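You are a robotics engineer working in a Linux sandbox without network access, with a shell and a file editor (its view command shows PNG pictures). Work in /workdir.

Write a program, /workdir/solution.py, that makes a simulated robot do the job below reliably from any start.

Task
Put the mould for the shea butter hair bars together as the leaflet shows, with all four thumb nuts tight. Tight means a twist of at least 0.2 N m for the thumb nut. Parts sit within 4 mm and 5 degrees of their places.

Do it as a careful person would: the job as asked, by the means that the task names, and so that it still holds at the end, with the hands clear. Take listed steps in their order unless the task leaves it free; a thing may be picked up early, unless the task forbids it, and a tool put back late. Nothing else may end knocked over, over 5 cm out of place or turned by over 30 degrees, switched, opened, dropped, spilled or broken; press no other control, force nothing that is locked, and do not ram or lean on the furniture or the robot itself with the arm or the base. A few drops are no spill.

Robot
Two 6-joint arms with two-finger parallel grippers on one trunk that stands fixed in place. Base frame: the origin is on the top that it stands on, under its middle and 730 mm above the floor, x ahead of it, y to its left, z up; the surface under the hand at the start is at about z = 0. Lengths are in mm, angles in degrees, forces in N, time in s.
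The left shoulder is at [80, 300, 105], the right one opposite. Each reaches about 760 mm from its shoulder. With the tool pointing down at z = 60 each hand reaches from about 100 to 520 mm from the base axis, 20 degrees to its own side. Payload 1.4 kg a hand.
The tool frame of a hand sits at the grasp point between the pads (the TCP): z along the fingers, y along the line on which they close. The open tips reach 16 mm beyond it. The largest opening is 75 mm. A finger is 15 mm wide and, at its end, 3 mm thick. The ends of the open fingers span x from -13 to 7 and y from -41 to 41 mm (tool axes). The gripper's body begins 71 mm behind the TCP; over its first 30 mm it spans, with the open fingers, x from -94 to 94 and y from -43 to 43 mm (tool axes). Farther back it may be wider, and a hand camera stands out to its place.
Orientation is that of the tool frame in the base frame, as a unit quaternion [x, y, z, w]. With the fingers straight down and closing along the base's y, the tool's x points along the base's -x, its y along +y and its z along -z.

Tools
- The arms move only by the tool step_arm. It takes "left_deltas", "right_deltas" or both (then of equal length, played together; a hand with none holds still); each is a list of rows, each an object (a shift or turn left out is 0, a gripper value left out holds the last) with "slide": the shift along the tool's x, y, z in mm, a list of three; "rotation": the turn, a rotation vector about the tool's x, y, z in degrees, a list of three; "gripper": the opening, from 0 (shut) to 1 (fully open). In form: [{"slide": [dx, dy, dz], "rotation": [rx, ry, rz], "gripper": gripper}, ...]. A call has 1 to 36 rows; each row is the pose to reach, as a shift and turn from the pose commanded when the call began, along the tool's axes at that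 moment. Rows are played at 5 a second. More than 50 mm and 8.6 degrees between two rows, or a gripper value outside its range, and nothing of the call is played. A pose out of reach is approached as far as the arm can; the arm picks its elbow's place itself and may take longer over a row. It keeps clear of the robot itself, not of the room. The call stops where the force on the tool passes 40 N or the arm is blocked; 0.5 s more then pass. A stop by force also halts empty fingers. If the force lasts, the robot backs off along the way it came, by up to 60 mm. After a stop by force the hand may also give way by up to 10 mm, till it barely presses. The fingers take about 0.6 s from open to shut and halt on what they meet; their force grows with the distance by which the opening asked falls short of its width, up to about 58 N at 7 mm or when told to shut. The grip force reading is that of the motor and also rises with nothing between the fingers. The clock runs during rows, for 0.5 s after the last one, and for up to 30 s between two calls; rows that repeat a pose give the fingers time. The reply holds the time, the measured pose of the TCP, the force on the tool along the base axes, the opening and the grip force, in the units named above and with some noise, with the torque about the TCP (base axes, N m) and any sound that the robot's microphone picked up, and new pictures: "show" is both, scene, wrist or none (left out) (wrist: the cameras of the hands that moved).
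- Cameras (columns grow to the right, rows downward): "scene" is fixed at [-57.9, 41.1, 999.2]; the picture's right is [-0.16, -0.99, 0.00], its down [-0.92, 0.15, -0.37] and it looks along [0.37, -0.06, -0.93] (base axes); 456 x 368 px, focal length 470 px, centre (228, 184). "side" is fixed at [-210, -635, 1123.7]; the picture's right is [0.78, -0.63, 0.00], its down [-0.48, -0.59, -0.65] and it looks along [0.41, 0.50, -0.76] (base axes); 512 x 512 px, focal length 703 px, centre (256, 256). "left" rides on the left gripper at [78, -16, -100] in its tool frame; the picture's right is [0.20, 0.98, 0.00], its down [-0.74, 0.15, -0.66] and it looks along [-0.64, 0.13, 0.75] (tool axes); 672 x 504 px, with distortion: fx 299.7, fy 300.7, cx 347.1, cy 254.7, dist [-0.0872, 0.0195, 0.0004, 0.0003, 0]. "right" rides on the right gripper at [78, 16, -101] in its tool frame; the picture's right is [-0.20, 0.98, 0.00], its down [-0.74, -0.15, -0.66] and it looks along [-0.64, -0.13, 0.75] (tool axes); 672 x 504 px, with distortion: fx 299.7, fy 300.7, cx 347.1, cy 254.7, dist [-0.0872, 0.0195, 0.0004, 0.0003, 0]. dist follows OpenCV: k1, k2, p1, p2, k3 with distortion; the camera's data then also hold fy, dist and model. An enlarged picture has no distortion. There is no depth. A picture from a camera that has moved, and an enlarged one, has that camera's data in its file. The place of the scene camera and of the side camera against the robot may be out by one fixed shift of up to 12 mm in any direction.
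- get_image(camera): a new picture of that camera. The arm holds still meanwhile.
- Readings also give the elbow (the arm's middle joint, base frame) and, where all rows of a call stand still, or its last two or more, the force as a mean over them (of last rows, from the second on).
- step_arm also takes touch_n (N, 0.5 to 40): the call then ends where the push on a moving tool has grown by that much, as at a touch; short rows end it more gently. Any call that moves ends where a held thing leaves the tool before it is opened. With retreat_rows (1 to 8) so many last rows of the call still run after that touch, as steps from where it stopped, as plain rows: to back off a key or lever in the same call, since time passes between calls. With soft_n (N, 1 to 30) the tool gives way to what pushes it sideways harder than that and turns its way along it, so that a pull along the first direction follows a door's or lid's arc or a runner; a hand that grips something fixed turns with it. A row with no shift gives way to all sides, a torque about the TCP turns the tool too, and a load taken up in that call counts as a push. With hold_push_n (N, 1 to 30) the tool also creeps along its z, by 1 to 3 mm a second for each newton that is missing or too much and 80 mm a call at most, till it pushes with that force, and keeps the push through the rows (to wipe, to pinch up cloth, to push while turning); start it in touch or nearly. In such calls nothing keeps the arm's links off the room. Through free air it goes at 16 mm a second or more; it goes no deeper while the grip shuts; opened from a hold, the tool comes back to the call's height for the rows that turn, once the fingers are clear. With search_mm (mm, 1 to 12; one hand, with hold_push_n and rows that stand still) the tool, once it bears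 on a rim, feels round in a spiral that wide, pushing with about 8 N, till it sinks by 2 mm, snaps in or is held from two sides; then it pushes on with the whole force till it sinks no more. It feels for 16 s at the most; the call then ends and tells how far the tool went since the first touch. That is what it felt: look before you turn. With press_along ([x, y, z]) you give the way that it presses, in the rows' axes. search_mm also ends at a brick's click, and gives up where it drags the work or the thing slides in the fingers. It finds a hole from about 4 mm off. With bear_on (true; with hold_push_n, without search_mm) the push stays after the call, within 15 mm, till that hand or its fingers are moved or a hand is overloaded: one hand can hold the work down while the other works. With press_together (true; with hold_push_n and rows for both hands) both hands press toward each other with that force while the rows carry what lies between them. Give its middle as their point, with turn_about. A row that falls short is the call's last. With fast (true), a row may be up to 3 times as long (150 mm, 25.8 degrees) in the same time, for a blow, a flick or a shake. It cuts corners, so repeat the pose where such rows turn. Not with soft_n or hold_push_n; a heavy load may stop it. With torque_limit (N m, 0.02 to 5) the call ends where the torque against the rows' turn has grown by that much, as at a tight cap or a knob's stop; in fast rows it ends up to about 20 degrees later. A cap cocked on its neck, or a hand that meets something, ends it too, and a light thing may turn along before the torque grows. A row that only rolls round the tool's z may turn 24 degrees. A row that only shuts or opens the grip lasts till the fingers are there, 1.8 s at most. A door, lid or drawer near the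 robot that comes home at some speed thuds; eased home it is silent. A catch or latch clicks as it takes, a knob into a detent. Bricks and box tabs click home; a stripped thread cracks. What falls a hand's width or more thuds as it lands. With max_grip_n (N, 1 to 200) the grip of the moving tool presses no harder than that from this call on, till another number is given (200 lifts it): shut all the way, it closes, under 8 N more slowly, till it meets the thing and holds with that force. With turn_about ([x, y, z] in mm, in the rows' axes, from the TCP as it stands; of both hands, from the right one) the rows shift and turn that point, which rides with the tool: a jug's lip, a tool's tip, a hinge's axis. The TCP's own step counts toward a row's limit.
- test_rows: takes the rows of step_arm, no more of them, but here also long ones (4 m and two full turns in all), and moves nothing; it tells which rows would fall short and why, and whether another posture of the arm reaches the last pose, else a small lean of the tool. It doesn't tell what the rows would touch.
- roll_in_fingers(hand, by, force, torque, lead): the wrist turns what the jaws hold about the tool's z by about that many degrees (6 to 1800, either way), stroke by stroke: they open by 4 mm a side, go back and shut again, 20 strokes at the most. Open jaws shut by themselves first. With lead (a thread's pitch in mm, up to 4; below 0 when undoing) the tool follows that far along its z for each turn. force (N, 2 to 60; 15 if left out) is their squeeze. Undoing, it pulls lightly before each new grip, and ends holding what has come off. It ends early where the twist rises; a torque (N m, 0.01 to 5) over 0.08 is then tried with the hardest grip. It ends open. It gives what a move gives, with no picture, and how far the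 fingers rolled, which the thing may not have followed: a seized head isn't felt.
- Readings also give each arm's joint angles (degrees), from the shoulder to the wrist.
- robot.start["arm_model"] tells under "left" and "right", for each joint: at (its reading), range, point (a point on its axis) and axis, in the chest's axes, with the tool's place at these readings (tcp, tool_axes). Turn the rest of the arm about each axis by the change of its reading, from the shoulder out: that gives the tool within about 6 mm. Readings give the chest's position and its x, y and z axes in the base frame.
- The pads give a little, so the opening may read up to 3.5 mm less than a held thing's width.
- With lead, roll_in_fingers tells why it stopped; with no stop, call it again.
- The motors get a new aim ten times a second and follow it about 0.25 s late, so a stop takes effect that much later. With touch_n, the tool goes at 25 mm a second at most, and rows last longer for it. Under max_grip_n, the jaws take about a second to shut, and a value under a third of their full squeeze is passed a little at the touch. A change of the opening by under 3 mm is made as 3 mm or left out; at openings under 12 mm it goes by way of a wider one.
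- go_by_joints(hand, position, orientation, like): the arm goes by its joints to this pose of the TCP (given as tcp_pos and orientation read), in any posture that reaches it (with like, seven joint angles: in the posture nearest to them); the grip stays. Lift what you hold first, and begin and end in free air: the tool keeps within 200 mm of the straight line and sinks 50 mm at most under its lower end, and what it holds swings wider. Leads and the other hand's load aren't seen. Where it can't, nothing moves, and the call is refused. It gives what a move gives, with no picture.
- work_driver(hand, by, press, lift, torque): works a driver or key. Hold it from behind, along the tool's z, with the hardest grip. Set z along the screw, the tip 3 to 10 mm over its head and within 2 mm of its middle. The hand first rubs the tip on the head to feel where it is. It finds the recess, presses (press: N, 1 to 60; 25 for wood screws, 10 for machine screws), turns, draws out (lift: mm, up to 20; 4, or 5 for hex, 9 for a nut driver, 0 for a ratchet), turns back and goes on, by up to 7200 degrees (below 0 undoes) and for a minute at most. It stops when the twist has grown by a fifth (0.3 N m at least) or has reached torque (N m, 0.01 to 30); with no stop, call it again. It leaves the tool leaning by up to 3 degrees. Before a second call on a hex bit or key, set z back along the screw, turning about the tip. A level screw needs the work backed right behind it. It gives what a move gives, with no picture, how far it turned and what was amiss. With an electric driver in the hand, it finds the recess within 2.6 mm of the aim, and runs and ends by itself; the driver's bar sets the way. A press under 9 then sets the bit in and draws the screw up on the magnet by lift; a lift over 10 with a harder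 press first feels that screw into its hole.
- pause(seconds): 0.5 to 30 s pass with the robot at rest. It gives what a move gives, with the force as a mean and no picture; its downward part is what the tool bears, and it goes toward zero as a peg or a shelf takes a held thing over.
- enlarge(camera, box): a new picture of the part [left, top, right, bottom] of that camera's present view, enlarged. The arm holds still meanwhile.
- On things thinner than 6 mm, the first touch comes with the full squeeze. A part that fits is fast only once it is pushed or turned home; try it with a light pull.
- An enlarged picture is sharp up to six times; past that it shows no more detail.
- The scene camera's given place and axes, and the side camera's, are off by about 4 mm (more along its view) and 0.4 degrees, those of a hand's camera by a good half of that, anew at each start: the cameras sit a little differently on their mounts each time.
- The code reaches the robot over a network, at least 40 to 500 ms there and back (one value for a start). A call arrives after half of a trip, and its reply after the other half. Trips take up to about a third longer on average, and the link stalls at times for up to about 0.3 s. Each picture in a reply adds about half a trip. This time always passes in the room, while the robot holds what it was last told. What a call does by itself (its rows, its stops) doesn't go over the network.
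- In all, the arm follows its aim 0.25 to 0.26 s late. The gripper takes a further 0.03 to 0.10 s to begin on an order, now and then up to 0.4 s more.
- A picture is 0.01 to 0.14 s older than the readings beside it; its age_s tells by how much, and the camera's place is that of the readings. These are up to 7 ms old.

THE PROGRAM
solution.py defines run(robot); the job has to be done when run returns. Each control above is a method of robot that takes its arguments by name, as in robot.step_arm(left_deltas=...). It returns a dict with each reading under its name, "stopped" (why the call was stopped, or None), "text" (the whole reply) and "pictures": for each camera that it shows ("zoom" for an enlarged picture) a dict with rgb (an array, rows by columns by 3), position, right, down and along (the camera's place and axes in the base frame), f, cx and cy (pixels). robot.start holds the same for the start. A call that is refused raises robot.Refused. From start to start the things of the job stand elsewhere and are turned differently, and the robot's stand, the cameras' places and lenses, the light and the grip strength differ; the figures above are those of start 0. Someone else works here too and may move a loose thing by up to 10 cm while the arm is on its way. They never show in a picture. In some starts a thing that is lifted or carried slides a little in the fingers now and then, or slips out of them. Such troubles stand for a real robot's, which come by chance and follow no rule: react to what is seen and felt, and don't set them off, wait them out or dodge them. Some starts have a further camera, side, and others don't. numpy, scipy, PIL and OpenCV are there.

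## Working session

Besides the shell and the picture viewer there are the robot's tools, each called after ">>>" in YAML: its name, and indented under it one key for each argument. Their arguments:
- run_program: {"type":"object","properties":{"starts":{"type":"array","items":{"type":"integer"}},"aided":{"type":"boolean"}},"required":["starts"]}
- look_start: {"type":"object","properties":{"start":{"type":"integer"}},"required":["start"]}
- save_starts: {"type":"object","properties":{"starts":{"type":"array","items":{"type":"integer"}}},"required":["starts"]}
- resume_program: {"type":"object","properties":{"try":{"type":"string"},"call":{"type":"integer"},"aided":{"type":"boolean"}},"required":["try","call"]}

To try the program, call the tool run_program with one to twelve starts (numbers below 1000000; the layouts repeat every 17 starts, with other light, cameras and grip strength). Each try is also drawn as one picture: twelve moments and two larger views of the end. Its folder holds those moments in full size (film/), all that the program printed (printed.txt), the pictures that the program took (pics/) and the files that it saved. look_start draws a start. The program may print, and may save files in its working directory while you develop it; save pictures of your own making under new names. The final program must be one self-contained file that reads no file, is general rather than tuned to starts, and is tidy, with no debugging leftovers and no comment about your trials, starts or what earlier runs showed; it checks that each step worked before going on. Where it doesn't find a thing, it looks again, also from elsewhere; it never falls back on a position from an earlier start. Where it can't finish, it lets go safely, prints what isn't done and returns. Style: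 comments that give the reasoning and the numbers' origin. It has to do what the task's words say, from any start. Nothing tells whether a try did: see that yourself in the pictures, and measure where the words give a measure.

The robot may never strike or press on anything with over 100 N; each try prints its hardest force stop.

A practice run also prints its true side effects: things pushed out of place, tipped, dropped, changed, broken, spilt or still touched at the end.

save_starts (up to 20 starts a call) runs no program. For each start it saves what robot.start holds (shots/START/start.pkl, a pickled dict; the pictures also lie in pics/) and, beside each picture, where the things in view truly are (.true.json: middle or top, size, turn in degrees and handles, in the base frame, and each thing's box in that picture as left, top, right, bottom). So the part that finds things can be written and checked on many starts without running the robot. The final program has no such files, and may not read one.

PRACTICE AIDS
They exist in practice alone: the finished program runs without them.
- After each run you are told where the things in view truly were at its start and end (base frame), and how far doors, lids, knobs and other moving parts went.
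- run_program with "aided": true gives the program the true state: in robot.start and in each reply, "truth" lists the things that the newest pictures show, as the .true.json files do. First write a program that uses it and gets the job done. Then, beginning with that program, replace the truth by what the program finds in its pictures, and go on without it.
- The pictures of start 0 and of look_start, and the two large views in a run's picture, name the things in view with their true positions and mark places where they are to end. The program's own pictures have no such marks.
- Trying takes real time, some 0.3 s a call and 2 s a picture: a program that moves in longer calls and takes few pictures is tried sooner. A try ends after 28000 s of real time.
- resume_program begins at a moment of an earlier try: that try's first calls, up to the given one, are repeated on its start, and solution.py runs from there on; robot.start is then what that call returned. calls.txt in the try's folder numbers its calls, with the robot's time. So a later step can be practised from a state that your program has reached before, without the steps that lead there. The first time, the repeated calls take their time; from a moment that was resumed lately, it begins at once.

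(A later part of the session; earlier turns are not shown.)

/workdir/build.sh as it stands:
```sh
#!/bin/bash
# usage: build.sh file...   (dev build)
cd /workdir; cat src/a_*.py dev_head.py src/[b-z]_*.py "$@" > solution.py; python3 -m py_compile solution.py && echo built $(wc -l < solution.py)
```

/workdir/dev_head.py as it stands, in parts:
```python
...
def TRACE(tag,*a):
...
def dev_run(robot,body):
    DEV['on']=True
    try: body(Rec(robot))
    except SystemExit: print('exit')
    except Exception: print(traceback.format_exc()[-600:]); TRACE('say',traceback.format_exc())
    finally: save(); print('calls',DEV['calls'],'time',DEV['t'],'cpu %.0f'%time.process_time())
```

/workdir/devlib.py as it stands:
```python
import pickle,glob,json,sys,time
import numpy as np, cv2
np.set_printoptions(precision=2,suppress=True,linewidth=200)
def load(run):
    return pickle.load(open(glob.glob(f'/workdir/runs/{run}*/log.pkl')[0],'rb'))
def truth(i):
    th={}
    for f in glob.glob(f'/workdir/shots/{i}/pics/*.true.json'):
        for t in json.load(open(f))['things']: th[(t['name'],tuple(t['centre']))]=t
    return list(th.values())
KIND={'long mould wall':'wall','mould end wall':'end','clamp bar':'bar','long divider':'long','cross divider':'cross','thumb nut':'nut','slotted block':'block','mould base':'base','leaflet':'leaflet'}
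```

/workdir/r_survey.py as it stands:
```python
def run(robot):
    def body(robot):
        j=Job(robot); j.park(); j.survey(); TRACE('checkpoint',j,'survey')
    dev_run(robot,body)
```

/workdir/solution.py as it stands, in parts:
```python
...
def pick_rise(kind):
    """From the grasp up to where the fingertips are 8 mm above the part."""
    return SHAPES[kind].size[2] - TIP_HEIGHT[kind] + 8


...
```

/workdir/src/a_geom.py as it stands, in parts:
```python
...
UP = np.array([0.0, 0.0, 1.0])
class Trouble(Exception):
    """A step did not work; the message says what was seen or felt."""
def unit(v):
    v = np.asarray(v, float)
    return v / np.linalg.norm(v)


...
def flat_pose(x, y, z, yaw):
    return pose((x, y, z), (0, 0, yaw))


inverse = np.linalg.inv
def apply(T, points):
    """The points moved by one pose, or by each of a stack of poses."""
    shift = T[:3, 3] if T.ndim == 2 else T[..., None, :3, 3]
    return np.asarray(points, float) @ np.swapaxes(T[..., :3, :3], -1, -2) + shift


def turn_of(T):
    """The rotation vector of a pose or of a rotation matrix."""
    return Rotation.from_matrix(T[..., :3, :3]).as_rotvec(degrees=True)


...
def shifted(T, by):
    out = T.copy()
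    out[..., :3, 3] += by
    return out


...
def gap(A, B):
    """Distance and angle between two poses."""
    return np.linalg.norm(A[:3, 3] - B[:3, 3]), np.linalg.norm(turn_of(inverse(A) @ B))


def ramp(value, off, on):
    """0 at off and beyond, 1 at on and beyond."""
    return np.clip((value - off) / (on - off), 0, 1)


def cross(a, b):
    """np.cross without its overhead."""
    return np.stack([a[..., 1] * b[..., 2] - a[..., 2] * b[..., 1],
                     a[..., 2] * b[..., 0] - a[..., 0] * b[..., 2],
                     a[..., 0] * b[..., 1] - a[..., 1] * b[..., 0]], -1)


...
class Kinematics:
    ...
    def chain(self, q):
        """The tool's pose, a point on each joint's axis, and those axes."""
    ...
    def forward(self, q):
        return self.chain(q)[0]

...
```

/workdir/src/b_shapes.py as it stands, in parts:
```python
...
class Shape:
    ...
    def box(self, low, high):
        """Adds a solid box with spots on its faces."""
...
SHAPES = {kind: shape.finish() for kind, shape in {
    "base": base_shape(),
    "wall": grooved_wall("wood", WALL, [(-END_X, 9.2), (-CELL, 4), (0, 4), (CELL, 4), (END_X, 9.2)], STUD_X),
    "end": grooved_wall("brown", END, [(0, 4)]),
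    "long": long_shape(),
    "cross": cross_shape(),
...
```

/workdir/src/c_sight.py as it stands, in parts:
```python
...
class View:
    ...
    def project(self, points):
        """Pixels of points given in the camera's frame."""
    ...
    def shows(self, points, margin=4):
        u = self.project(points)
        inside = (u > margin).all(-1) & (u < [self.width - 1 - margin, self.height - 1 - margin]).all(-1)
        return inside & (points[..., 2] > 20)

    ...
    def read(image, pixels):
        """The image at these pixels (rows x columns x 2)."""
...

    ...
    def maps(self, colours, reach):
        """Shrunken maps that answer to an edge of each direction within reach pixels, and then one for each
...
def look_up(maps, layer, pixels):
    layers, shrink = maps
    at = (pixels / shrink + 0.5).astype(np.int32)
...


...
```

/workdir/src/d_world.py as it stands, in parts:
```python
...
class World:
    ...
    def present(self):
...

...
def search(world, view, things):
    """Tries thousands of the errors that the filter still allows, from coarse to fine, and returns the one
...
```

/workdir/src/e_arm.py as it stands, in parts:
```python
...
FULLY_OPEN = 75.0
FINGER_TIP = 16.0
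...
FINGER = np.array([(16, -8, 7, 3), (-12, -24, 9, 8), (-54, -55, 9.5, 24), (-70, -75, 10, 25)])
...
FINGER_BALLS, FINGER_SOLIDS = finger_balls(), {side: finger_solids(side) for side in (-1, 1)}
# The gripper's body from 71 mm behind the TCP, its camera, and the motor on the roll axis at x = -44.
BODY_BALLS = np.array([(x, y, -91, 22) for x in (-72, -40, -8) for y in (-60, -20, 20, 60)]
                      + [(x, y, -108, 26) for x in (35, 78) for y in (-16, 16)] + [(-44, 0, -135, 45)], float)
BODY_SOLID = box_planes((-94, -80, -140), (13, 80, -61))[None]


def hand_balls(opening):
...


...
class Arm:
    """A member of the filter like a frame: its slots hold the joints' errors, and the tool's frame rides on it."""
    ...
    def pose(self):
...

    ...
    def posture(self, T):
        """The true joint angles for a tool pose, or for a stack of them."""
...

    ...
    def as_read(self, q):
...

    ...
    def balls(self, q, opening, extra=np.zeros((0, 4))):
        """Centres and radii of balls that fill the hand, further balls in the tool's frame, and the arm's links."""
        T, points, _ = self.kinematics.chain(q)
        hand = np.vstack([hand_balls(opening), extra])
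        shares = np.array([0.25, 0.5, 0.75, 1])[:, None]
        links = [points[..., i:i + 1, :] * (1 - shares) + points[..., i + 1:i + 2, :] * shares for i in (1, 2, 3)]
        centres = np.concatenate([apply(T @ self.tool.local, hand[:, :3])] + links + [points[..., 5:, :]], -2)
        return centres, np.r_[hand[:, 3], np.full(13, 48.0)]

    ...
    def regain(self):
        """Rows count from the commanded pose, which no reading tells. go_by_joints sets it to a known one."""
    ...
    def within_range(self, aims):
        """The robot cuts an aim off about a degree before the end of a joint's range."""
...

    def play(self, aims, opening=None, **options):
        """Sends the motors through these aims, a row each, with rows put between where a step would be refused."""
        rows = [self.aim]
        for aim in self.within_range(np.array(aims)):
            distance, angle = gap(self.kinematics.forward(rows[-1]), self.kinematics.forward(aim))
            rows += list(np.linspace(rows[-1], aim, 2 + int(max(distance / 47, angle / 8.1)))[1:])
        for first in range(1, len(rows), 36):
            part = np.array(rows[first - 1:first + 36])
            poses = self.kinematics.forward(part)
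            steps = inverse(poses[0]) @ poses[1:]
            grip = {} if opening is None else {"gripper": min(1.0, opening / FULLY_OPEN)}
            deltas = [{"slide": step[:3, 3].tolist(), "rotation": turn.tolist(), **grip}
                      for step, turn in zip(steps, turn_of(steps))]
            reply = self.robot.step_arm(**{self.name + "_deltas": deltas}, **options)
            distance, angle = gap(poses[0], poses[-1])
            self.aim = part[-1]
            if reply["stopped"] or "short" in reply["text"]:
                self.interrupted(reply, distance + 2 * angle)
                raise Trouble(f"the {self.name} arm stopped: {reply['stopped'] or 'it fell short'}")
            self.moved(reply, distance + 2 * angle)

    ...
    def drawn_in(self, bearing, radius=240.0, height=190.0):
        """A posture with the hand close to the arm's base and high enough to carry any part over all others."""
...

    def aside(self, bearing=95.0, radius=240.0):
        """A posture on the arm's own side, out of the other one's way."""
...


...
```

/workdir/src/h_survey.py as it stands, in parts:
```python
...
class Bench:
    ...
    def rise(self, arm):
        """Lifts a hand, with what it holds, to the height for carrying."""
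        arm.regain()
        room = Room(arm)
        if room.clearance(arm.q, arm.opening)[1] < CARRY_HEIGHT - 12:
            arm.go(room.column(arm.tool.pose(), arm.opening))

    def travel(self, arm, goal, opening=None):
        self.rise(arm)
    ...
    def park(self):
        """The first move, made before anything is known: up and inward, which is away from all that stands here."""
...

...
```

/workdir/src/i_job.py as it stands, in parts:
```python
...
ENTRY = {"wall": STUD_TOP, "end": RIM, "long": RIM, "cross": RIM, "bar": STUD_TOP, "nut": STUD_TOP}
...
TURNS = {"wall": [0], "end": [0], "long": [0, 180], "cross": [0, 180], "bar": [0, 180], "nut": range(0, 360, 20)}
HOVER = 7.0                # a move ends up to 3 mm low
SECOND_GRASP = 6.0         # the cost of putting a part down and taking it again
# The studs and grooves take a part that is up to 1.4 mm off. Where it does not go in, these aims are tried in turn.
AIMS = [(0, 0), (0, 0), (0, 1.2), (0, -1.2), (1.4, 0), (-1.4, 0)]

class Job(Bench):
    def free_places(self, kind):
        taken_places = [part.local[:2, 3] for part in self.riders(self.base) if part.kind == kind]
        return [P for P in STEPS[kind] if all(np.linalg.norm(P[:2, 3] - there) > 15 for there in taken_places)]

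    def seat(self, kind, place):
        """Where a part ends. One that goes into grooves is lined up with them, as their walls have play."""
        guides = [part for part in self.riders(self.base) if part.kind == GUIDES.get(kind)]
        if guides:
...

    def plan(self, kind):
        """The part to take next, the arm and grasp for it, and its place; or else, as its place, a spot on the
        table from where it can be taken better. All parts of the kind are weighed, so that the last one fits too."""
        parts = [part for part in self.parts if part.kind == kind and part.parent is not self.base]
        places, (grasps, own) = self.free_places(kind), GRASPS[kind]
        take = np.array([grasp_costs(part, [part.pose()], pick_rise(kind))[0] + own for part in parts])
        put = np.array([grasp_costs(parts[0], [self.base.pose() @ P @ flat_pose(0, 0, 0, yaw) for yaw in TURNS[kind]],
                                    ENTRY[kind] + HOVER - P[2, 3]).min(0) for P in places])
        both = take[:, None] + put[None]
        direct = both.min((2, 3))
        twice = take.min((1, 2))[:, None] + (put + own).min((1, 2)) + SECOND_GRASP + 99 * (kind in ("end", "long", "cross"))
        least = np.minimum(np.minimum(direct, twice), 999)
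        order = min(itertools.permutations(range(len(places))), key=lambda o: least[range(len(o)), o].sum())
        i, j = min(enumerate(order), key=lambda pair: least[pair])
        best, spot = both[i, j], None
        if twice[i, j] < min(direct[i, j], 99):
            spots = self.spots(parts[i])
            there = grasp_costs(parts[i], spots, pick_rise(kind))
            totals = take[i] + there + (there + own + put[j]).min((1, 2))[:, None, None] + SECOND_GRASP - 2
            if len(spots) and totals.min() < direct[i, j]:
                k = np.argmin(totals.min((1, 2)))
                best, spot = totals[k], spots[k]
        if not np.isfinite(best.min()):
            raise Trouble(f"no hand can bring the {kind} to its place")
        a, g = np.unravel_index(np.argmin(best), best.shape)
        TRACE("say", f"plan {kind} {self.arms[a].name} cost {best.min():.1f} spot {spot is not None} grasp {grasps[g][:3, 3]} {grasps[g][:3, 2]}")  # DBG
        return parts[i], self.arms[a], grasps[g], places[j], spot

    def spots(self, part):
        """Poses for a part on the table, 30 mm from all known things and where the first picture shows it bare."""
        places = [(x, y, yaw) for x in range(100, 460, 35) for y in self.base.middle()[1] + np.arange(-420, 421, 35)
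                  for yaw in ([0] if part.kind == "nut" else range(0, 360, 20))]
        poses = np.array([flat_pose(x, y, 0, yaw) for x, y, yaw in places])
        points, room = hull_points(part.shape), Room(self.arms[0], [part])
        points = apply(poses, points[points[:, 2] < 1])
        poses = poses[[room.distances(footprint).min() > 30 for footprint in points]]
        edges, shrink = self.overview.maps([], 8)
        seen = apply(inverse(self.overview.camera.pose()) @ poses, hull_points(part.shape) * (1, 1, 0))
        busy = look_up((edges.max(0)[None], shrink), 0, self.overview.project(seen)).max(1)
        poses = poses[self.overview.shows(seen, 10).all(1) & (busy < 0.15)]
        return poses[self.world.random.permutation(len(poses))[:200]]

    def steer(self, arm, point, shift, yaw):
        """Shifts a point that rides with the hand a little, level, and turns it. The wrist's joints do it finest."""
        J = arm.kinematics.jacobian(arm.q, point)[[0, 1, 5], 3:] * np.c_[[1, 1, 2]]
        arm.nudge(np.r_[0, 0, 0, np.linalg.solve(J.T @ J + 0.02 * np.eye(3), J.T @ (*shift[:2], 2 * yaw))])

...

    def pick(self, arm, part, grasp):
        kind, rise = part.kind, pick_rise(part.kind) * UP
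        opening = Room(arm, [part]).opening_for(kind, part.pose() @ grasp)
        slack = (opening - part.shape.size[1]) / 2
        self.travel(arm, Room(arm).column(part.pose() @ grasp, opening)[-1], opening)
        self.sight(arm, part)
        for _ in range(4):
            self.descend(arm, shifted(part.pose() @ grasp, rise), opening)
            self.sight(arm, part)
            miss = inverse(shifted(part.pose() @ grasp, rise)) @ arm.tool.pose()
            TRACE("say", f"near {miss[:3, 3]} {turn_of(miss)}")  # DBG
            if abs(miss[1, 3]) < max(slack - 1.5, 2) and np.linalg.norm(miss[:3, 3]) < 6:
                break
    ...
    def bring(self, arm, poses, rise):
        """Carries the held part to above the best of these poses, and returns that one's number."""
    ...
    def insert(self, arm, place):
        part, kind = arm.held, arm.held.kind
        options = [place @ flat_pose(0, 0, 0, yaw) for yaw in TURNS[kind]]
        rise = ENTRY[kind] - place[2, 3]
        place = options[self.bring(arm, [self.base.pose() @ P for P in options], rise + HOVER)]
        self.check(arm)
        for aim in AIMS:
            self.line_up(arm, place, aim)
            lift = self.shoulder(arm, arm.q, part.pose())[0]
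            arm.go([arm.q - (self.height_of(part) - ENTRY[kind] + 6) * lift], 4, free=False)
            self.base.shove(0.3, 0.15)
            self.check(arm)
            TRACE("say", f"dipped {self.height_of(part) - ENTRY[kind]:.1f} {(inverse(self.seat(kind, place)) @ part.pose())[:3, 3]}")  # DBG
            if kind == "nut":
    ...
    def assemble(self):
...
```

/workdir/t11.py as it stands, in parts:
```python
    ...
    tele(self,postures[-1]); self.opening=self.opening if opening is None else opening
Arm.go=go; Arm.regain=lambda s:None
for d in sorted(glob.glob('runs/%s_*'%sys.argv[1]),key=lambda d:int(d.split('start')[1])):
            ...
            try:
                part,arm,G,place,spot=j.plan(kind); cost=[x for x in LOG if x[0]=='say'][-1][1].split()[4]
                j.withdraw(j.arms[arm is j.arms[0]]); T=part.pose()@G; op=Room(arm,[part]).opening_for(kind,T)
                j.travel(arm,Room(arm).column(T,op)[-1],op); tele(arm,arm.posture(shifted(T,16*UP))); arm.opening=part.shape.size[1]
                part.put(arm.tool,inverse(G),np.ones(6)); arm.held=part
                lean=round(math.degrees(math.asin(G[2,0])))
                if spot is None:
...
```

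>>> run_program:
  starts: [4]

```text
start 4: the program ran to its end; ended at 111 s after 201 calls; force stops 0; side effects: none; picture: runs/011_start4/film.png
truly, at the start (base frame, mm): long mould wall middle [362.0, 452.0, 23.0], turned 81.0 degrees; mould end wall middle [279.0, -114.0, 28.0], turned -67.0 degrees; clamp bar middle [539.0, 485.0, 7.0], turned 79.0 degrees; long mould wall middle [431.0, 143.0, 23.0], turned -76.0 degrees; mould end wall middle [312.0, -99.0, 28.0], turned -67.0 degrees; clamp bar middle [296.0, 420.0, 7.0], turned -89.0 degrees; long divider middle [345.0, -85.0, 27.0], turned -67.0 degrees; cross divider middle [179.0, -156.0, 35.0], turned -67.0 degrees; cross divider middle [213.0, -142.0, 35.0], turned -67.0 degrees; cross divider middle [246.0, -128.0, 35.0], turned -67.0 degrees; thumb nut middle [165.0, 441.0, 8.0], turned -130.0 degrees; thumb nut middle [67.0, 424.0, 8.0], turned -21.0 degrees; thumb nut middle [131.0, 184.0, 8.0], turned -83.0 degrees; thumb nut middle [26.0, 564.0, 8.0], turned -157.0 degrees; small hair roller middle [385.0, -331.0, 31.0], turned -180.0 degrees; large hair roller middle [319.0, -331.0, 31.0], turned -180.0 degrees
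truly, at the end (base frame, mm): long mould wall middle [362.0, 452.0, 23.0], turned 81.0 degrees; mould end wall middle [279.0, -114.0, 28.0], turned -67.0 degrees; clamp bar middle [539.0, 485.0, 7.0], turned 79.0 degrees; long mould wall middle [431.0, 143.0, 23.0], turned -76.0 degrees; mould end wall middle [312.0, -99.0, 28.0], turned -67.0 degrees; clamp bar middle [296.0, 420.0, 7.0], turned -89.0 degrees; long divider middle [345.0, -85.0, 27.0], turned -67.0 degrees; cross divider middle [179.0, -156.0, 35.0], turned -67.0 degrees; cross divider middle [213.0, -142.0, 35.0], turned -67.0 degrees; cross divider middle [246.0, -128.0, 35.0], turned -67.0 degrees; thumb nut middle [165.0, 441.0, 8.0], turned -130.0 degrees; thumb nut middle [67.0, 424.0, 8.0], turned -21.0 degrees; thumb nut middle [131.0, 184.0, 8.0], turned -83.0 degrees; thumb nut middle [26.0, 564.0, 8.0], turned -157.0 degrees; large hair roller middle [319.0, -331.0, 31.0], turned -180.0 degrees; medium hair roller middle [253.0, -331.0, 31.0], turned -180.0 degrees
calls 4 time 9.7 cpu 2
```

```bash
cd /workdir && python3 - <<'EOF'
from devlib import *
import re,itertools
out=pickle.load(open('runs/011_start4/self.pkl','rb'))
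for k,g in itertools.groupby(out,key=lambda o:(o[0],tuple(o[1]))):
    print(k[0],np.array(k[1]),' '.join('%d/%d:%s'%(o[2],o[3],'OK' if 'every row' in o[5] else re.search(r'row [\d, ]+\(',o[5]).group(0)[4:-2].replace(', ','')+'~'+re.search(r'short by (\d+)',o[5]).group(1)) for o in g))
EOF
```

```text
nut [ 67. 424.] 0/-40:678~38 0/-20:678~40 0/0:678~43 0/20:5678~3 30/-40:678~19 30/-20:678~19 30/0:678~21 30/20:678~25 30/40:678~29 60/-40:OK 60/-20:8~5 60/0:678~45 60/20:5678~41 60/40:45678~19 90/-40:OK 90/-20:OK 90/0:678~35 90/20:5678~39 90/40:45678~23 120/-40:678~26 120/-20:678~23 120/0:678~21 120/20:678~26 120/40:678~33 150/-40:5678~8 150/-20:678~40 150/0:678~42 150/20:678~45 150/40:5678~3 180/-40:5678~22 180/-20:5678~15 180/0:5678~4 180/20:678~49 210/-20:5678~16 210/0:678~48 240/-20:5678~31 300/-40:45678~6 300/-20:5678~27 330/-40:5678~9 330/-20:5678~9 330/0:5678~5
nut [131. 184.] 0/-40:OK 0/-20:OK 0/0:OK 0/20:78~15 0/40:678~16 30/-40:OK 30/-20:OK 30/0:78~11 30/20:678~7 60/-40:678~6 60/-20:678~16 60/0:678~14 90/-40:5678~33 90/-20:5678~17 150/-40:5678~23 150/-20:5678~21 180/-40:5678~11 180/-20:678~18 180/0:678~21 210/-40:678~16 210/-20:678~15 210/0:678~11 210/20:78~16 240/-40:678~9 240/-20:678~7 240/0:678~7 240/20:678~4 240/40:678~15 270/-40:78~16 270/-20:OK 270/0:678~19 270/20:5678~20 270/40:45678~4 300/-40:OK 300/-20:OK 300/0:678~29 300/20:5678~33 300/40:45678~24 330/-40:OK 330/-20:OK 330/0:OK 330/20:OK 330/40:OK
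nut [123. 216.] 0/-40:OK 0/-20:OK 0/0:678~7 0/20:678~30 0/40:5678~18 30/-40:678~5 30/-20:678~19 30/0:678~37 30/20:5678~8 60/-40:5678~8 60/-20:5678~14 60/0:5678~6 90/-40:45678~14 90/-20:5678~38 150/-40:45678~24 150/-20:45678~6 180/-40:45678~11 180/-20:5678~21 180/0:5678~9 210/-40:5678~21 210/-20:5678~11 210/0:5678~4 210/20:678~33 240/-40:5678~8 240/-20:678~31 240/0:678~30 240/20:678~40 240/40:5678~15 270/-40:678~24 270/-20:678~23 270/0:5678~10 270/20:5678~29 270/40:5678~13 300/-40:678~12 300/-20:678~10 300/0:5678~17 300/20:45678~7 300/40:45678~29 330/-40:OK 330/-20:OK 330/0:8~14 330/20:678~5 330/40:678~33
nut [124. 200.] 0/-40:OK 0/-20:OK 0/0:OK 0/20:678~21 0/40:5678~7 30/-40:678~7 30/-20:678~6 30/0:678~23 30/20:678~25 60/-40:678~37 60/-20:678~37 60/0:678~29 90/-40:45678~15 90/-20:5678~26 150/-40:45678~14 150/-20:5678~27 180/-40:5678~21 180/-20:5678~4 180/0:678~34 210/-40:5678~9 210/-20:678~27 210/0:678~24 210/20:678~16 240/-40:678~23 240/-20:678~23 240/0:678~23 240/20:678~26 240/40:678~42 270/-40:678~16 270/-20:678~15 270/0:678~37 270/20:5678~31 270/40:5678~41 300/-40:OK 300/-20:8~12 300/0:5678~5 300/20:5678~42 300/40:45678~26 330/-40:OK 330/-20:OK 330/0:OK 330/20:78~10 330/40:678~24
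cross [ 153. -329.] 0/-40:6~4 0/-30:678~5 0/-20:678~6 0/-10:678~10 0/0:678~13 0/10:678~16 0/20:678~19 180/-50:5678~11 180/-40:5678~11 180/-30:5678~8 180/-20:5678~3 180/-10:678~23 180/0:678~23
cross [ 152. -368.] 0/-30:OK 0/-20:OK 0/-10:OK 0/0:OK 0/10:8~5 0/20:78~6 0/30:78~16 0/40:678~17 180/-50:5678~22 180/-40:5678~18 180/-30:5678~10 180/-20:678~24 180/-10:678~20 180/0:678~14
```

```bash
cd /workdir && cat > src/g_plan.py <<'EOF'


# ----------------------------------------------------------------------------------------------
# Planning: how a hand can take a part, and by which way it goes.
# ----------------------------------------------------------------------------------------------
CARRY_HEIGHT = 108.0    # 20 mm above a nut that stands on its stud
CARRY_MARGIN = 18.0     # the arm cuts corners by about that much
# Where the fingertips go on a part: along it, and above its underside. On a cross divider they stay on the tab,
# above the long divider, or beside the tab, in the cell between that divider and the wall.
FINGER_PLACES = {"wall": [(x, 25) for x in (0, 20, -20, 45, -45)], "end": [(x, 29) for x in (0, 16, -16)],
                 "long": [(x, 28) for x in (20, -20)], "cross": [(0, 47), (24, 32), (-24, 32)],
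                 "bar": [(x, 3) for x in (0, 18, -18, 36, -36)], "nut": [(0, 3)]}


class Grasps:
    """The tool's poses in a part's frame: across its thickness, either way round, upright or leaning along it."""

    def __init__(self, kind):
        size, rows = SHAPES[kind].size, []
        for yaw, lean, (along, height) in itertools.product(range(0, 360, 20 if kind == "nut" else 180),
                                                            range(-50, 41, 10), FINGER_PLACES[kind]):
            G = flat_pose(0, 0, 0, yaw) @ pose(turn=(0, 180 - lean, 0))
            tips = apply(G, [(x, 0, FINGER_TIP) for x in FINGER[0, 1:3]])
            G = shifted(G, (along - tips[:, 0].mean(), -tips[:, 1].mean(), height - tips[:, 2].min()))
            # A positive lean brings the hand's camera down, from where it judges distances less well.
            cost = (lean / (18 if lean > 0 else 30)) ** 2 + (7 * along / size[0]) ** 2
            rows.append((G, cost, size[2] - height + 8, kind != "nut" or lean == 0))
        # rise: up to where the tips are 8 mm over the part. final: a nut has to be held straight to be turned.
        self.poses, self.costs, self.rises, self.final = [np.array(column) for column in zip(*rows)]


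GRASPS = {kind: Grasps(kind) for kind in FINGER_PLACES}


def hull_points(shape):
    """Points at most 20 mm apart on and in the boxes that a thing takes up."""
    return np.vstack([middle + np.array(list(itertools.product(*[np.linspace(-h, h, 2 + int(h / 10)) for h in half])))
                      for middle, half in shape.room])


class Room:
    """All that one arm has to keep clear of, as boxes."""

    def __init__(self, arm, without=(), loaded=True):
        self.arm, world = arm, arm.world
        boxes = [(pose((0, 0, 500)), (28, 28, 500))]    # the camera's pole
        for other in world.arms:
            boxes.append((pose((*other.kinematics.base, 0)), (36, 100, 8)))    # the plate that it stands on
            if other is not arm:    # it always waits at its own side
                links = other.balls(other.aside(), 0)[0][-LINK_BALLS::2]
                boxes += [(pose(centre), (48, 48, 48)) for centre in [(*other.kinematics.base, 60), *links]]
        boxes += [(thing.pose() @ pose(middle), half) for thing in world.present()
                  if thing not in without and thing is not arm.held for middle, half in thing.shape.room]
        backs = inverse(np.array([T for T, _ in boxes])).astype(np.float32)
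        self.turns, self.shifts = backs[:, :3, :3].reshape(-1, 3).T, backs[:, :3, 3].ravel()
        self.halves = np.array([half for _, half in boxes], np.float32).ravel()
        self.load = np.zeros((0, 4))
        if arm.held and loaded:
            points = apply(arm.held.local, hull_points(arm.held.shape))
            self.load = np.c_[points, np.zeros(len(points))]

    def distances(self, points):
        """From each point to the nearest box."""
        outside = np.maximum(np.abs(points.astype(np.float32) @ self.turns + self.shifts) - self.halves, 0) ** 2
        return np.sqrt((outside[..., 0::3] + outside[..., 1::3] + outside[..., 2::3]).min(-1))

    def clearance(self, q, opening):
        """For each posture, three gaps: from the arm with its load to the boxes, from the hand with its load to
        the arm's own foot, shoulder and upper arm, and down to the table."""
        centres, radii = self.arm.balls(q, opening, self.load)
        hand, points = centres[..., :-LINK_BALLS, None, :], self.arm.kinematics.chain(q)[1]
        foot, shoulder, elbow = points[..., 0, :], points[..., 1, :], points[..., 2, :]
        own = np.stack([foot - 30 * UP, foot] + [shoulder + share * (elbow - shoulder) for share in (0, 0.15, 0.3)], -2)
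        # The radii are those within which the robot refuses to move its hand, as test_rows tells them.
        own = np.linalg.norm(hand - own[..., None, :, :], axis=-1) - (52, 52, 53, 34, 30)
        return ((self.distances(centres) - radii).min(-1), (own.min(-1) - radii[:-LINK_BALLS]).min(-1),
                (centres[..., 2] - radii).min(-1))

    def strain(self, q, opening):
        """What each posture costs: nothing well inside the joints' ranges and far from all things, infinity at them."""
        leeway = self.arm.leeway(q)
        costs, fit = np.full(leeway.shape, np.inf), leeway > 2
        if fit.any():
            things, own, _ = self.clearance(q[fit], opening)
            sums = 6 * ramp(leeway[fit], 9, 2) ** 2 + 6 * ramp(things, 10, 0) ** 2 + 12 * ramp(own, 20, -25) ** 2
            costs[fit] = np.where((things > 0.5) & (own > -25), sums, np.inf)
        return costs

    def costs(self, kind, tools, rise):
        """What each of these tool poses on a part costs, if the hand has to stay straight for rise mm above it."""
        postures = self.arm.posture(np.array([tools, shifted(tools, np.multiply.outer(rise, UP))]))
        postures[:, self.arm.leeway(postures).min(0) <= 2] = np.nan
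        reach = np.linalg.norm(tools[..., :2, 3] - self.arm.kinematics.base, axis=-1)    # friction shows more far out
        return self.strain(postures, SHAPES[kind].size[1] + 6).max(0) + (reach / 400) ** 4

    def column(self, T, opening):
        """Postures above a tool pose, 15 mm apart, up to the height for carrying. They go straight up as far as may
        be: higher up the wrist cannot keep the tool upright, and beside the shoulder the hand has to move outward."""
        arm, postures = self.arm, []
        leans, outs = np.array(list(itertools.product((0, 2, 4, 7, 11), (0, 6, 14, 24, -6, -14)))).T
        while len(postures) < 16:
            outward = unit((T[:3, 3] - (*arm.kinematics.base, 0)) * (1, 1, 0))
            options = np.array([pose(T[:3, 3] + 15 * UP + out * outward, lean * cross(outward, UP)) @ shifted(T, -T[:3, 3])
                                for lean, out in zip(leans, outs)])
            q = arm.posture(options)
            things, own, height = np.nan_to_num(self.clearance(q, opening))
            costs = (np.maximum(4 - arm.leeway(q), 0) ** 2 + np.maximum(12 - own, 0) / 4 + 2 * np.maximum(3 - things, 0)
                     + leans / 8 + np.abs(outs) / 8 * (1 if postures else 4))
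            best = np.argmin(costs)
            if arm.leeway(q[best]) < 0:
                break
            T = options[best]
            postures.append(q[best])
            if height[best] > CARRY_HEIGHT:
                break
        if not postures:
            raise Trouble(f"the {arm.name} arm has no room to rise there")
        return postures

    def way(self, goal, opening):
        """Postures that lead from where the arm is to the goal: straight by the joints, or else with the hand drawn in."""
        arm, ends = self.arm, np.array([self.arm.q, goal])
        wanted = np.minimum(CARRY_MARGIN, np.min(self.clearance(ends, opening), 1) - 1)
        bearings = ends[:, 0] * arm.kinematics.signs[0]
        ways = [[]]
        for radius, height in ((240, 190), (300, 250), (220, 270)):
            first, last = [np.r_[arm.drawn_in(b, radius, height)[:5], q[5]] for b, q in zip(bearings, ends)]
            ways += [[(first + last) / 2], [first], [last], [first, last]]
        best, least_lack = None, 12.0
        for vias in ways:
            path = np.array([ends[0], *vias, goal])
            samples = np.vstack([np.linspace(a, b, 2 + int(np.abs(b - a).max() / 2)) for a, b in zip(path, path[1:])])
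            lack = (wanted - np.min(self.clearance(samples, opening), 1)).max()
            if lack < least_lack:
                best, least_lack = list(path[1:]), lack
            if lack <= 0:
                break
        if best is None:
            raise Trouble(f"the {arm.name} arm has no free way")
        return best

    def opening_for(self, kind, T):
        """An opening that leaves the fingers as much room toward the part as toward its neighbours, 3 to 9 mm a side."""
        narrow = SHAPES[kind].size[1] + 6
        gap_then = np.nan_to_num(self.clearance(self.arm.posture(T), narrow)[0])
        return max(14.0, narrow + float(np.clip(gap_then - 3, 0, 12)))
EOF
python3 - <<'EOF'
s=open('src/e_arm.py').read()
s=s.replace("np.full(13, 48.0)]","np.full(LINK_BALLS, 48.0)]")
s=s.replace('''BODY_BALLS = np.array([(x, y, -91, 22) for x in (-72, -40, -8) for y in (-60, -20, 20, 60)]
                      + [(x, y, -108, 26) for x in (35, 78) for y in (-16, 16)] + [(-44, 0, -135, 45)], float)
''','''BODY_BALLS = np.array([(x, y, -91, 22) for x in (-72, -40, -8) for y in (-60, -20, 20, 60)]
                      + [(35, 0, -115, 24), (-44, 0, -135, 45)], float)
CAMERA_RADIUS, LINK_BALLS = 22.0, 13
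''').replace("from 71 mm behind the TCP, its camera, and","from 71 mm behind the TCP, its camera's bracket, and")
s=s.replace("hand = np.vstack([hand_balls(opening), extra])","hand = np.vstack([hand_balls(opening), (*self.camera.local[:3, 3] - 7 * UP, CAMERA_RADIUS), extra])")
s=s.replace('''    def play(self, aims, opening=None, **options):''','''    def deltas(self, aims, opening):
        """The rows that lead from the first of these aims through the others."""
        poses = self.kinematics.forward(aims)
        steps = inverse(poses[0]) @ poses[1:]
        grip = {} if opening is None else {"gripper": min(1.0, opening / FULLY_OPEN)}
        return {self.name + "_deltas": [{"slide": step[:3, 3].tolist(), "rotation": turn.tolist(), **grip}
                                        for step, turn in zip(steps, turn_of(steps))]}

    def allowed(self, postures, opening):
        """Whether the robot would go through these postures; it keeps a wide berth of its own body."""
        self.regain()
        high = self.drawn_in(postures[0][0] * self.kinematics.signs[0], 300, 250)
        aims = np.vstack([np.linspace(self.aim, high, 8), np.linspace(high, self.as_read(postures[0]), 6)[1:-1],
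                          self.as_read(np.array(postures))])
        try:
            return "short" not in self.robot.test_rows(**self.deltas(self.within_range(aims), opening))["text"]
        except self.robot.Refused:
            return True

    def play(self, aims, opening=None, **options):''')
old=s[s.index("            poses = self.kinematics.forward(part)"):s.index("            self.aim = part[-1]")]
s=s.replace(old,'''            reply = self.robot.step_arm(**self.deltas(part, opening), **options)
            distance, angle = gap(*self.kinematics.forward(part[[0, -1]]))
''')
open('src/e_arm.py','w').write(s)

s=open('src/h_survey.py').read()
s=s.replace("room.clearance(arm.q, arm.opening)[1] <","room.clearance(arm.q, arm.opening)[2] <")
open('src/h_survey.py','w').write(s)

s=open('src/i_job.py').read()
old=s[s.index("    def plan(self, kind):"):s.index("    def steer(")]
new='''    def plan(self, kind):
        """The part to take next, the arm and grasp for it, and its place; or else a spot on the table from where
        it can be taken better. All parts of the kind are weighed together, so that the last one fits too."""
        parts = [part for part in self.parts if part.kind == kind and part.parent is not self.base]
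        places, grasps = self.free_places(kind), GRASPS[kind]
        # Costs by part or place, by arm and by grasp.
        take = np.array([[Room(arm, [part]).costs(kind, part.pose() @ grasps.poses, grasps.rises) + grasps.costs
                          for arm in self.arms] for part in parts])
        put = np.full((len(places),) + take.shape[1:], np.inf)
        for (j, place), (a, arm) in itertools.product(enumerate(places), enumerate(self.arms)):
            seats = self.base.pose() @ turned(kind, place)
            tools = seats[:, None] @ grasps.poses[grasps.final]
            put[j, a, grasps.final] = Room(arm).costs(kind, tools, ENTRY[kind] + HOVER - place[2, 3]).min(0)
        direct = take[:, None] + put
        twice = take[:, None] + (put + grasps.costs).min((1, 2))[:, None, None] + SECOND_GRASP[kind]
        least = np.minimum(direct, twice).min((2, 3)).clip(0, 999)
        order = min(itertools.permutations(range(len(places))), key=lambda o: least[range(len(o)), o].sum())
        i, j = min(enumerate(order), key=lambda pair: least[pair])
        part, costs, spots = parts[i], np.array([direct[i, j], twice[i, j]]), None
        for margin in (6, 0):
            for way, a, g in np.transpose(np.unravel_index(np.argsort(costs, None), costs.shape))[:np.isfinite(costs).sum()][:60]:
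                arm, spot = self.arms[a], None
                if not self.within_reach(arm, part, g, margin):
                    continue
                if way:
                    spots, onward = self.spots(part, put[j]) if spots is None else (spots, onward)
                    there = onward + Room(arm, [part]).costs(kind, spots @ grasps.poses[g], 20)
                    if not np.isfinite(there).any():
                        continue
                    spot = spots[np.argmin(there)]
                TRACE("say", f"plan {kind} {arm.name} cost {costs[way, a, g]:.1f} spot {way} margin {margin} grasp {grasps.poses[g][:3, 3]} {grasps.poses[g][:3, 2]}")  # DBG
                return part, arm, g, places[j], spot
        raise Trouble(f"no hand can bring the {kind} to its place")

    def within_reach(self, arm, part, g, margin):
        """Near the arm's own foot, asks the robot whether it would go to this grasp and margin mm further in."""
        grasps, room = GRASPS[part.kind], Room(arm, [part])
        T = part.pose() @ grasps.poses[g]
        inward = (*arm.kinematics.base, T[2, 3]) - T[:3, 3]
        if np.linalg.norm(inward) > 220:
            return True
        opening, near = room.opening_for(part.kind, T), shifted(T, grasps.rises[g] * UP)
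        low = arm.posture(np.array([near, T, shifted(T, margin * unit(inward)), shifted(near, margin * unit(inward))]))
        return arm.allowed([*room.column(near, opening)[::-1], *low], opening)

    def spots(self, part, put):
        """Poses for a part on the table, 30 mm from all known things and where the first picture shows it bare,
        and the cost of going on from each, given that of placing it with each arm and grasp."""
        grid = itertools.product(range(130, 460, 30), self.base.middle()[1] + np.arange(-420, 421, 30),
                                 [0] if part.kind == "nut" else range(0, 360, 20))
        poses = np.array([flat_pose(x, y, 0, yaw) for x, y, yaw in grid])
        poses = poses[self.world.random.permutation(len(poses))[:2000]]
        footprints = apply(poses, np.unique(hull_points(part.shape) * (1, 1, 0), axis=0))
        seen = apply(inverse(self.overview.camera.pose()), footprints)
        edges, shrink = self.overview.maps([], 8)
        busy = look_up((edges.max(0)[None], shrink), 0, self.overview.project(seen)).max(1)
        bare = self.overview.shows(seen, 10).all(1) & (busy < 0.15)
        poses = poses[bare & (Room(self.arms[0], [part]).distances(footprints).min(1) > 30)][:150]
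        grasps, onward = GRASPS[part.kind], np.full(len(poses), np.inf)
        for arm, costs in zip(self.arms, put + grasps.costs):
            for g in np.argsort(costs)[:10]:
                take = Room(arm, [part]).costs(part.kind, poses @ grasps.poses[g], grasps.rises[g])
                onward = np.minimum(onward, take + costs[g])
        return poses, onward

'''
s=s.replace(old,new)
s=s.replace('''SECOND_GRASP = 6.0         # the cost of putting a part down and taking it again
''','''# The cost of putting a part down and taking it again. An end wall only just stands by itself, a divider does not.
SECOND_GRASP = {"wall": 6, "end": 14, "long": np.inf, "cross": np.inf, "bar": 6, "nut": 6}
''')
s=s.replace('''class Job(Bench):''','''def turned(kind, place):
    """All poses of a part that fill this place."""
    return np.array([place @ flat_pose(0, 0, 0, yaw) for yaw in TURNS[kind]])


class Job(Bench):''')
s=s.replace('''    def pick(self, arm, part, grasp):
        kind, rise = part.kind, pick_rise(part.kind) * UP
''','''    def pick(self, arm, part, g):
        kind = part.kind
        grasp, rise = GRASPS[kind].poses[g], GRASPS[kind].rises[g] * UP
''').replace("Room(arm).column(part.pose() @ grasp, opening)[-1]","Room(arm).column(shifted(part.pose() @ grasp, rise), opening)[-1]")
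s=s.replace('''        room = Room(arm)
        room.load = room.load[:0]
        costs = room.costs(arm.held.kind, np.array(poses) @ inverse(arm.held.local), rise)
        best = int(np.argmin(costs))
''','''        tools = np.array(poses) @ inverse(arm.held.local)
        costs = Room(arm, loaded=False).costs(arm.held.kind, tools, rise).clip(0, 99) - arm.leeway(arm.posture(tools)) / 100
        best = int(np.argmin(costs))
''')
s=s.replace('''        options = [place @ flat_pose(0, 0, 0, yaw) for yaw in TURNS[kind]]
        rise = ENTRY[kind] - place[2, 3]
        place = options[self.bring(arm, [self.base.pose() @ P for P in options], rise + HOVER)]
''','''        options = turned(kind, place)
        place = options[self.bring(arm, self.base.pose() @ options, ENTRY[kind] - place[2, 3] + HOVER)]
''')
open('src/i_job.py','w').write(s)
s=open('t11.py').read()
s=s.replace("part,arm,G,place,spot=j.plan(kind);","part,arm,g,place,spot=j.plan(kind); G=GRASPS[kind].poses[g];").replace("Arm.go=go;","Arm.go=go; Arm.allowed=lambda *a:True;").replace("column(T,op)","column(shifted(T,GRASPS[kind].rises[g]*UP),op)").replace("lean=round(","lean=-round(")
open('t11.py','w').write(s)
EOF
./build.sh r_survey.py; python3 t11.py 008
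```

```text
built 1831
0 [303. -22.] 90 1 4s wL:1.3/10 wL:3.2/20 eR:0.7 eR:2.8/10 lR:2.0 cR:3.1/10 cR:3.2/10 cR:3.6/10 bR:3.3 bL:3.4/10 nL:3.2 nL:2.8 nR:3.8 nL:8.4
1 [299. 187.] 91 1 4s wL:1.1 wL:3.8/20 eL:1.8/10 eR:3.4/20 lL:3.0/10 cL:3.4/10 cL:3.6/10 cL:3.7/10 bL:2.9 bL:3.2 nL:3.2 nL:3.6 nL:3.8 nL:3.9
2 [285. 368.] 90 2 4s wL:0.6 wL:6.2/30 eL:0.4 eL>:14.4 eL:0.6 lL:1.2 cL:2.6/10 cL:2.6/10 cL:2.7/10 bL:3.0 bL:4.6 nL:3.0 nL:3.8 nL:4.8 nL>:13.0/-30 nL:3.3
3 [ 300. -115.] 90 1 4s wL:4.2/20 wL:6.2/20 eR:0.2 eR:0.8 lR:1.2 cR:2.9/10 cR:3.2 cR:3.9 bR:3.0/-10 bL:3.8 nL:3.5 nR:4.0 nR:4.4 nL:4.4
4 [298. 184.] 90 1 4s wL:0.7/-10 wL:1.4 eL:2.2/10 eR:3.3/20 lL:2.8/10 cL:4.3/10 cL:4.4/10 cL:4.4/10 bL:3.0 bL:9.1/10 nL:2.7 nL:2.9 nL:3.2 nL:3.9
5 [289. -15.] 90 1 5s wL:1.5/10 wL:1.9/10 eR:0.5 eR:2.3/10 lR:1.6 cR:3.1/10 cR:3.3/-30 cR:3.4 bL:4.6 bL:4.9/-20 nL:2.7 nL:3.7 nL:7.5 nL>:12.9/-50 nR:4.9
6 [299.  -9.] 90 1 5s wL:2.3/10 wR:5.3/10 eR:0.4 eR:2.8/20 lR:1.6 cR:3.0/10 cR:3.9/-30 cR:7.4/-30 bL:3.5 bL:5.7/-20 nL:2.8 nL:3.3 nL:4.7 nL>:10.9/-40 nR:5.1
7 [307. -78.] 90 1 4s wL:2.3/10 wL:3.7/20 eR:0.5 eR:1.6/10 lR:1.8 cR:2.8/10 cR:2.9/10 cR:3.2/10 bR:5.0 bL:6.0/-40 nR:2.6 nR:4.4 nL:4.4 nL:6.2
8 [ 310. -127.] 90 1 4s wL:3.7/20 wR:4.5/20 eR:0.4 eR:1.0 lR:1.6 cR:2.7/10 cR:2.8/10 cR:3.0/10 bR:4.0 bL:4.4/10 nR:3.0 nR:3.3 nL:3.6 nL:7.7
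```

```bash
cd /workdir && cat > r_full.py <<'EOF'
def run(robot):
    def body(robot):
        j=Job(robot); j.park(); j.assemble()
    dev_run(robot,body)
EOF
./build.sh r_full.py
```

```text
built 1831
```

>>> run_program:
  starts: [0,1,6]

```text
start 0: the program ran to its end; ended at 335 s after 147 calls; force stops 0; side effects: bars end1 is still touched; picture: runs/012_start0/film.png
truly, at the start (base frame, mm): long mould wall middle [338.0, 268.0, 23.0], turned 92.0 degrees; mould end wall middle [361.0, -300.0, 28.0], turned -114.0 degrees; clamp bar middle [133.0, -36.0, 7.0], turned 103.0 degrees; long mould wall middle [398.0, 288.0, 23.0], turned 88.0 degrees; mould end wall middle [394.0, -314.0, 28.0], turned -114.0 degrees; clamp bar middle [192.0, 126.0, 7.0], turned -89.0 degrees; long divider middle [427.0, -329.0, 27.0], turned -114.0 degrees; cross divider middle [262.0, -256.0, 35.0], turned -114.0 degrees; cross divider middle [295.0, -271.0, 35.0], turned -114.0 degrees; cross divider middle [328.0, -285.0, 35.0], turned -114.0 degrees; thumb nut middle [92.0, 75.0, 8.0], turned -82.0 degrees; thumb nut middle [225.0, 357.0, 8.0], turned 3.0 degrees; thumb nut middle [450.0, 322.0, 8.0], turned -56.0 degrees; thumb nut middle [244.0, 305.0, 8.0], turned 145.0 degrees; slotted block middle [345.0, -293.0, 8.0], turned -24.0 degrees; small hair roller middle [385.0, -531.0, 31.0], turned -180.0 degrees
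truly, at the end (base frame, mm): long mould wall middle [245.0, -19.0, 37.0], turned 90.0 degrees; mould end wall middle [299.0, -103.0, 37.0], turned -180.0 degrees; clamp bar middle [133.0, -36.0, 7.0], turned 103.0 degrees; long mould wall middle [356.0, -19.0, 37.0], turned -90.0 degrees; mould end wall middle [300.0, 63.0, 85.0], turned 0.0 degrees; clamp bar middle [192.0, 126.0, 7.0], turned -89.0 degrees; long divider middle [427.0, -329.0, 27.0], turned -114.0 degrees; cross divider middle [263.0, -256.0, 35.0], turned -114.0 degrees; cross divider middle [296.0, -271.0, 35.0], turned -114.0 degrees; cross divider middle [328.0, -285.0, 35.0], turned -114.0 degrees; thumb nut middle [92.0, 75.0, 8.0], turned -82.0 degrees; thumb nut middle [225.0, 357.0, 8.0], turned 3.0 degrees; thumb nut middle [450.0, 322.0, 8.0], turned -56.0 degrees; thumb nut middle [244.0, 305.0, 8.0], turned 145.0 degrees; mould base middle [301.0, -20.0, 40.0], turned -90.0 degrees; folded grey t-shirt middle [234.0, 639.0, 13.0], turned -89.0 degrees
the base is not where it was
tion.py", line 1811, in step
    self.insert(arm, place)
    ~~~~~~~~~~~^^^^^^^^^^^^
  File "solution.py", line 1770, in insert
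    self.line_up(arm, place, aim)
    ~~~~~~~~~~~~^^^^^^^^^^^^^^^^^
  File "solution.py", line 1757, in line_up
    self.check(arm)
    ~~~~~~~~~~^^^^^
  File "solution.py", line 1726, in check
    self.sight(arm, self.base, self.base.family() + [arm.held])
    ~~~~~~~~~~^^^^^^^^^^^^^^^^^^^^^^^^^^^^^^^^^^^^^^^^^^^^^^^^^
  File "solution.py", line 1531, in sight
    raise Trouble(f"the {loose.kind} is not where it was")
<run_path>.Trouble: the base is not where it was

calls 147 time 334.3 cpu 32

start 1: the program ran to its end; ended at 323 s after 148 calls; force stops 0; side effects: bars end1 is still touched; picture: runs/012_start1/film.png
truly, at the start (base frame, mm): long mould wall middle [503.0, 545.0, 23.0], turned 175.0 degrees; mould end wall middle [251.0, -97.0, 28.0], turned -99.0 degrees; clamp bar middle [132.0, 143.0, 7.0], turned 160.0 degrees; long mould wall middle [436.0, 286.0, 23.0], turned 97.0 degrees; mould end wall middle [287.0, -103.0, 28.0], turned -99.0 degrees; clamp bar middle [242.0, 380.0, 7.0], turned 37.0 degrees; long divider middle [322.0, -109.0, 27.0], turned -99.0 degrees; cross divider middle [144.0, -80.0, 35.0], turned -99.0 degrees; cross divider middle [180.0, -86.0, 35.0], turned -99.0 degrees; cross divider middle [216.0, -92.0, 35.0], turned -99.0 degrees; thumb nut middle [437.0, 481.0, 8.0], turned 97.0 degrees; thumb nut middle [141.0, 529.0, 8.0], turned -178.0 degrees; thumb nut middle [280.0, 618.0, 8.0], turned -147.0 degrees; thumb nut middle [176.0, 237.0, 8.0], turned 81.0 degrees; small hair roller middle [385.0, -331.0, 31.0], turned -180.0 degrees; large hair roller middle [319.0, -331.0, 31.0], turned -180.0 degrees
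truly, at the end (base frame, mm): long mould wall middle [246.0, 179.0, 37.0], turned 90.0 degrees; mould end wall middle [299.0, 264.0, 37.0], turned 1.0 degrees; clamp bar middle [132.0, 143.0, 7.0], turned 160.0 degrees; long mould wall middle [357.0, 180.0, 37.0], turned -90.0 degrees; mould end wall middle [299.0, 95.0, 37.0], turned -179.0 degrees; clamp bar middle [242.0, 380.0, 7.0], turned 37.0 degrees; long divider middle [323.0, -109.0, 27.0], turned -99.0 degrees; cross divider middle [145.0, -80.0, 35.0], turned -99.0 degrees; cross divider middle [181.0, -86.0, 35.0], turned -99.0 degrees; cross divider middle [217.0, -92.0, 35.0], turned -99.0 degrees; thumb nut middle [437.0, 481.0, 8.0], turned 97.0 degrees; thumb nut middle [141.0, 529.0, 8.0], turned -178.0 degrees; thumb nut middle [280.0, 618.0, 8.0], turned -147.0 degrees; thumb nut middle [176.0, 237.0, 8.0], turned 81.0 degrees; mould base middle [301.0, 180.0, 40.0], turned -90.0 degrees; slotted block middle [234.0, -94.0, 8.0], turned -9.0 degrees
solution.py:507: RuntimeWarning: invalid value encountered in cast
  at = (pixels / shrink + 0.5).astype(np.int32)
the base is not where it was
  ~~~~~~~~~~^^
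  File "solution.py", line 1821, in assemble
    self.step(kind)
    ~~~~~~~~~^^^^^^
  File "solution.py", line 1811, in step
    self.insert(arm, place)
    ~~~~~~~~~~~^^^^^^^^^^^^
  File "solution.py", line 1787, in insert
    self.check(arm)
    ~~~~~~~~~~^^^^^
  File "solution.py", line 1726, in check
    self.sight(arm, self.base, self.base.family() + [arm.held])
    ~~~~~~~~~~^^^^^^^^^^^^^^^^^^^^^^^^^^^^^^^^^^^^^^^^^^^^^^^^^
  File "solution.py", line 1531, in sight
    raise Trouble(f"the {loose.kind} is not where it was")
<run_path>.Trouble: the base is not where it was

calls 148 time 322.8 cpu 33

start 6: the program ran to its end; ended at 230 s after 114 calls; force stops 0; side effects: bars side0 is still touched; picture: runs/012_start6/film.png
truly, at the start (base frame, mm): long mould wall middle [401.0, 394.0, 23.0], turned 2.0 degrees; mould end wall middle [260.0, -315.0, 28.0], turned -82.0 degrees; clamp bar middle [384.0, 293.0, 7.0], turned 5.0 degrees; long mould wall middle [108.0, -11.0, 23.0], turned 82.0 degrees; mould end wall middle [296.0, -310.0, 28.0], turned -82.0 degrees; clamp bar middle [418.0, 175.0, 7.0], turned 97.0 degrees; long divider middle [331.0, -305.0, 27.0], turned -82.0 degrees; cross divider middle [153.0, -329.0, 35.0], turned -82.0 degrees; cross divider middle [189.0, -324.0, 35.0], turned -82.0 degrees; cross divider middle [224.0, -319.0, 35.0], turned -82.0 degrees; thumb nut middle [124.0, 200.0, 8.0], turned 157.0 degrees; thumb nut middle [314.0, 206.0, 8.0], turned -114.0 degrees; thumb nut middle [233.0, 156.0, 8.0], turned -163.0 degrees; thumb nut middle [232.0, 355.0, 8.0], turned 41.0 degrees; slotted block middle [242.0, -317.0, 8.0], turned 8.0 degrees; small hair roller middle [385.0, -531.0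, 31.0], turned -180.0 degrees
truly, at the end (base frame, mm): long mould wall middle [351.0, -30.0, 104.0], turned -90.0 degrees; mould end wall middle [260.0, -315.0, 28.0], turned -82.0 degrees; clamp bar middle [384.0, 293.0, 7.0], turned 5.0 degrees; long mould wall middle [108.0, -11.0, 23.0], turned 82.0 degrees; mould end wall middle [296.0, -310.0, 28.0], turned -82.0 degrees; clamp bar middle [418.0, 175.0, 7.0], turned 97.0 degrees; long divider middle [331.0, -305.0, 27.0], turned -82.0 degrees; cross divider middle [153.0, -329.0, 35.0], turned -82.0 degrees; cross divider middle [189.0, -324.0, 35.0], turned -82.0 degrees; cross divider middle [224.0, -319.0, 35.0], turned -82.0 degrees; thumb nut middle [124.0, 200.0, 8.0], turned 157.0 degrees; thumb nut middle [314.0, 206.0, 8.0], turned -114.0 degrees; thumb nut middle [233.0, 156.0, 8.0], turned -163.0 degrees; thumb nut middle [232.0, 355.0, 8.0], turned 41.0 degrees; mould base middle [301.0, -20.0, 40.0], turned -90.0 degrees; leaflet middle [601.0, 3.0, 133.0], turned -89.0 degrees
the wall does not go in
Traceback (most recent call last):
  File "solution.py", line 212, in dev_run
    try: body(Rec(robot))
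         ~~~~^^^^^^^^^^^^
  File "solution.py", line 1830, in body
    j=Job(robot); j.park(); j.assemble()
                            ~~~~~~~~~~^^
  File "solution.py", line 1821, in assemble
    self.step(kind)
    ~~~~~~~~~^^^^^^
  File "solution.py", line 1811, in step
    self.insert(arm, place)
    ~~~~~~~~~~~^^^^^^^^^^^^
  File "solution.py", line 1783, in insert
    raise Trouble(f"the {kind} does not go in")
<run_path>.Trouble: the wall does not go in

calls 114 time 229.2 cpu 26
```

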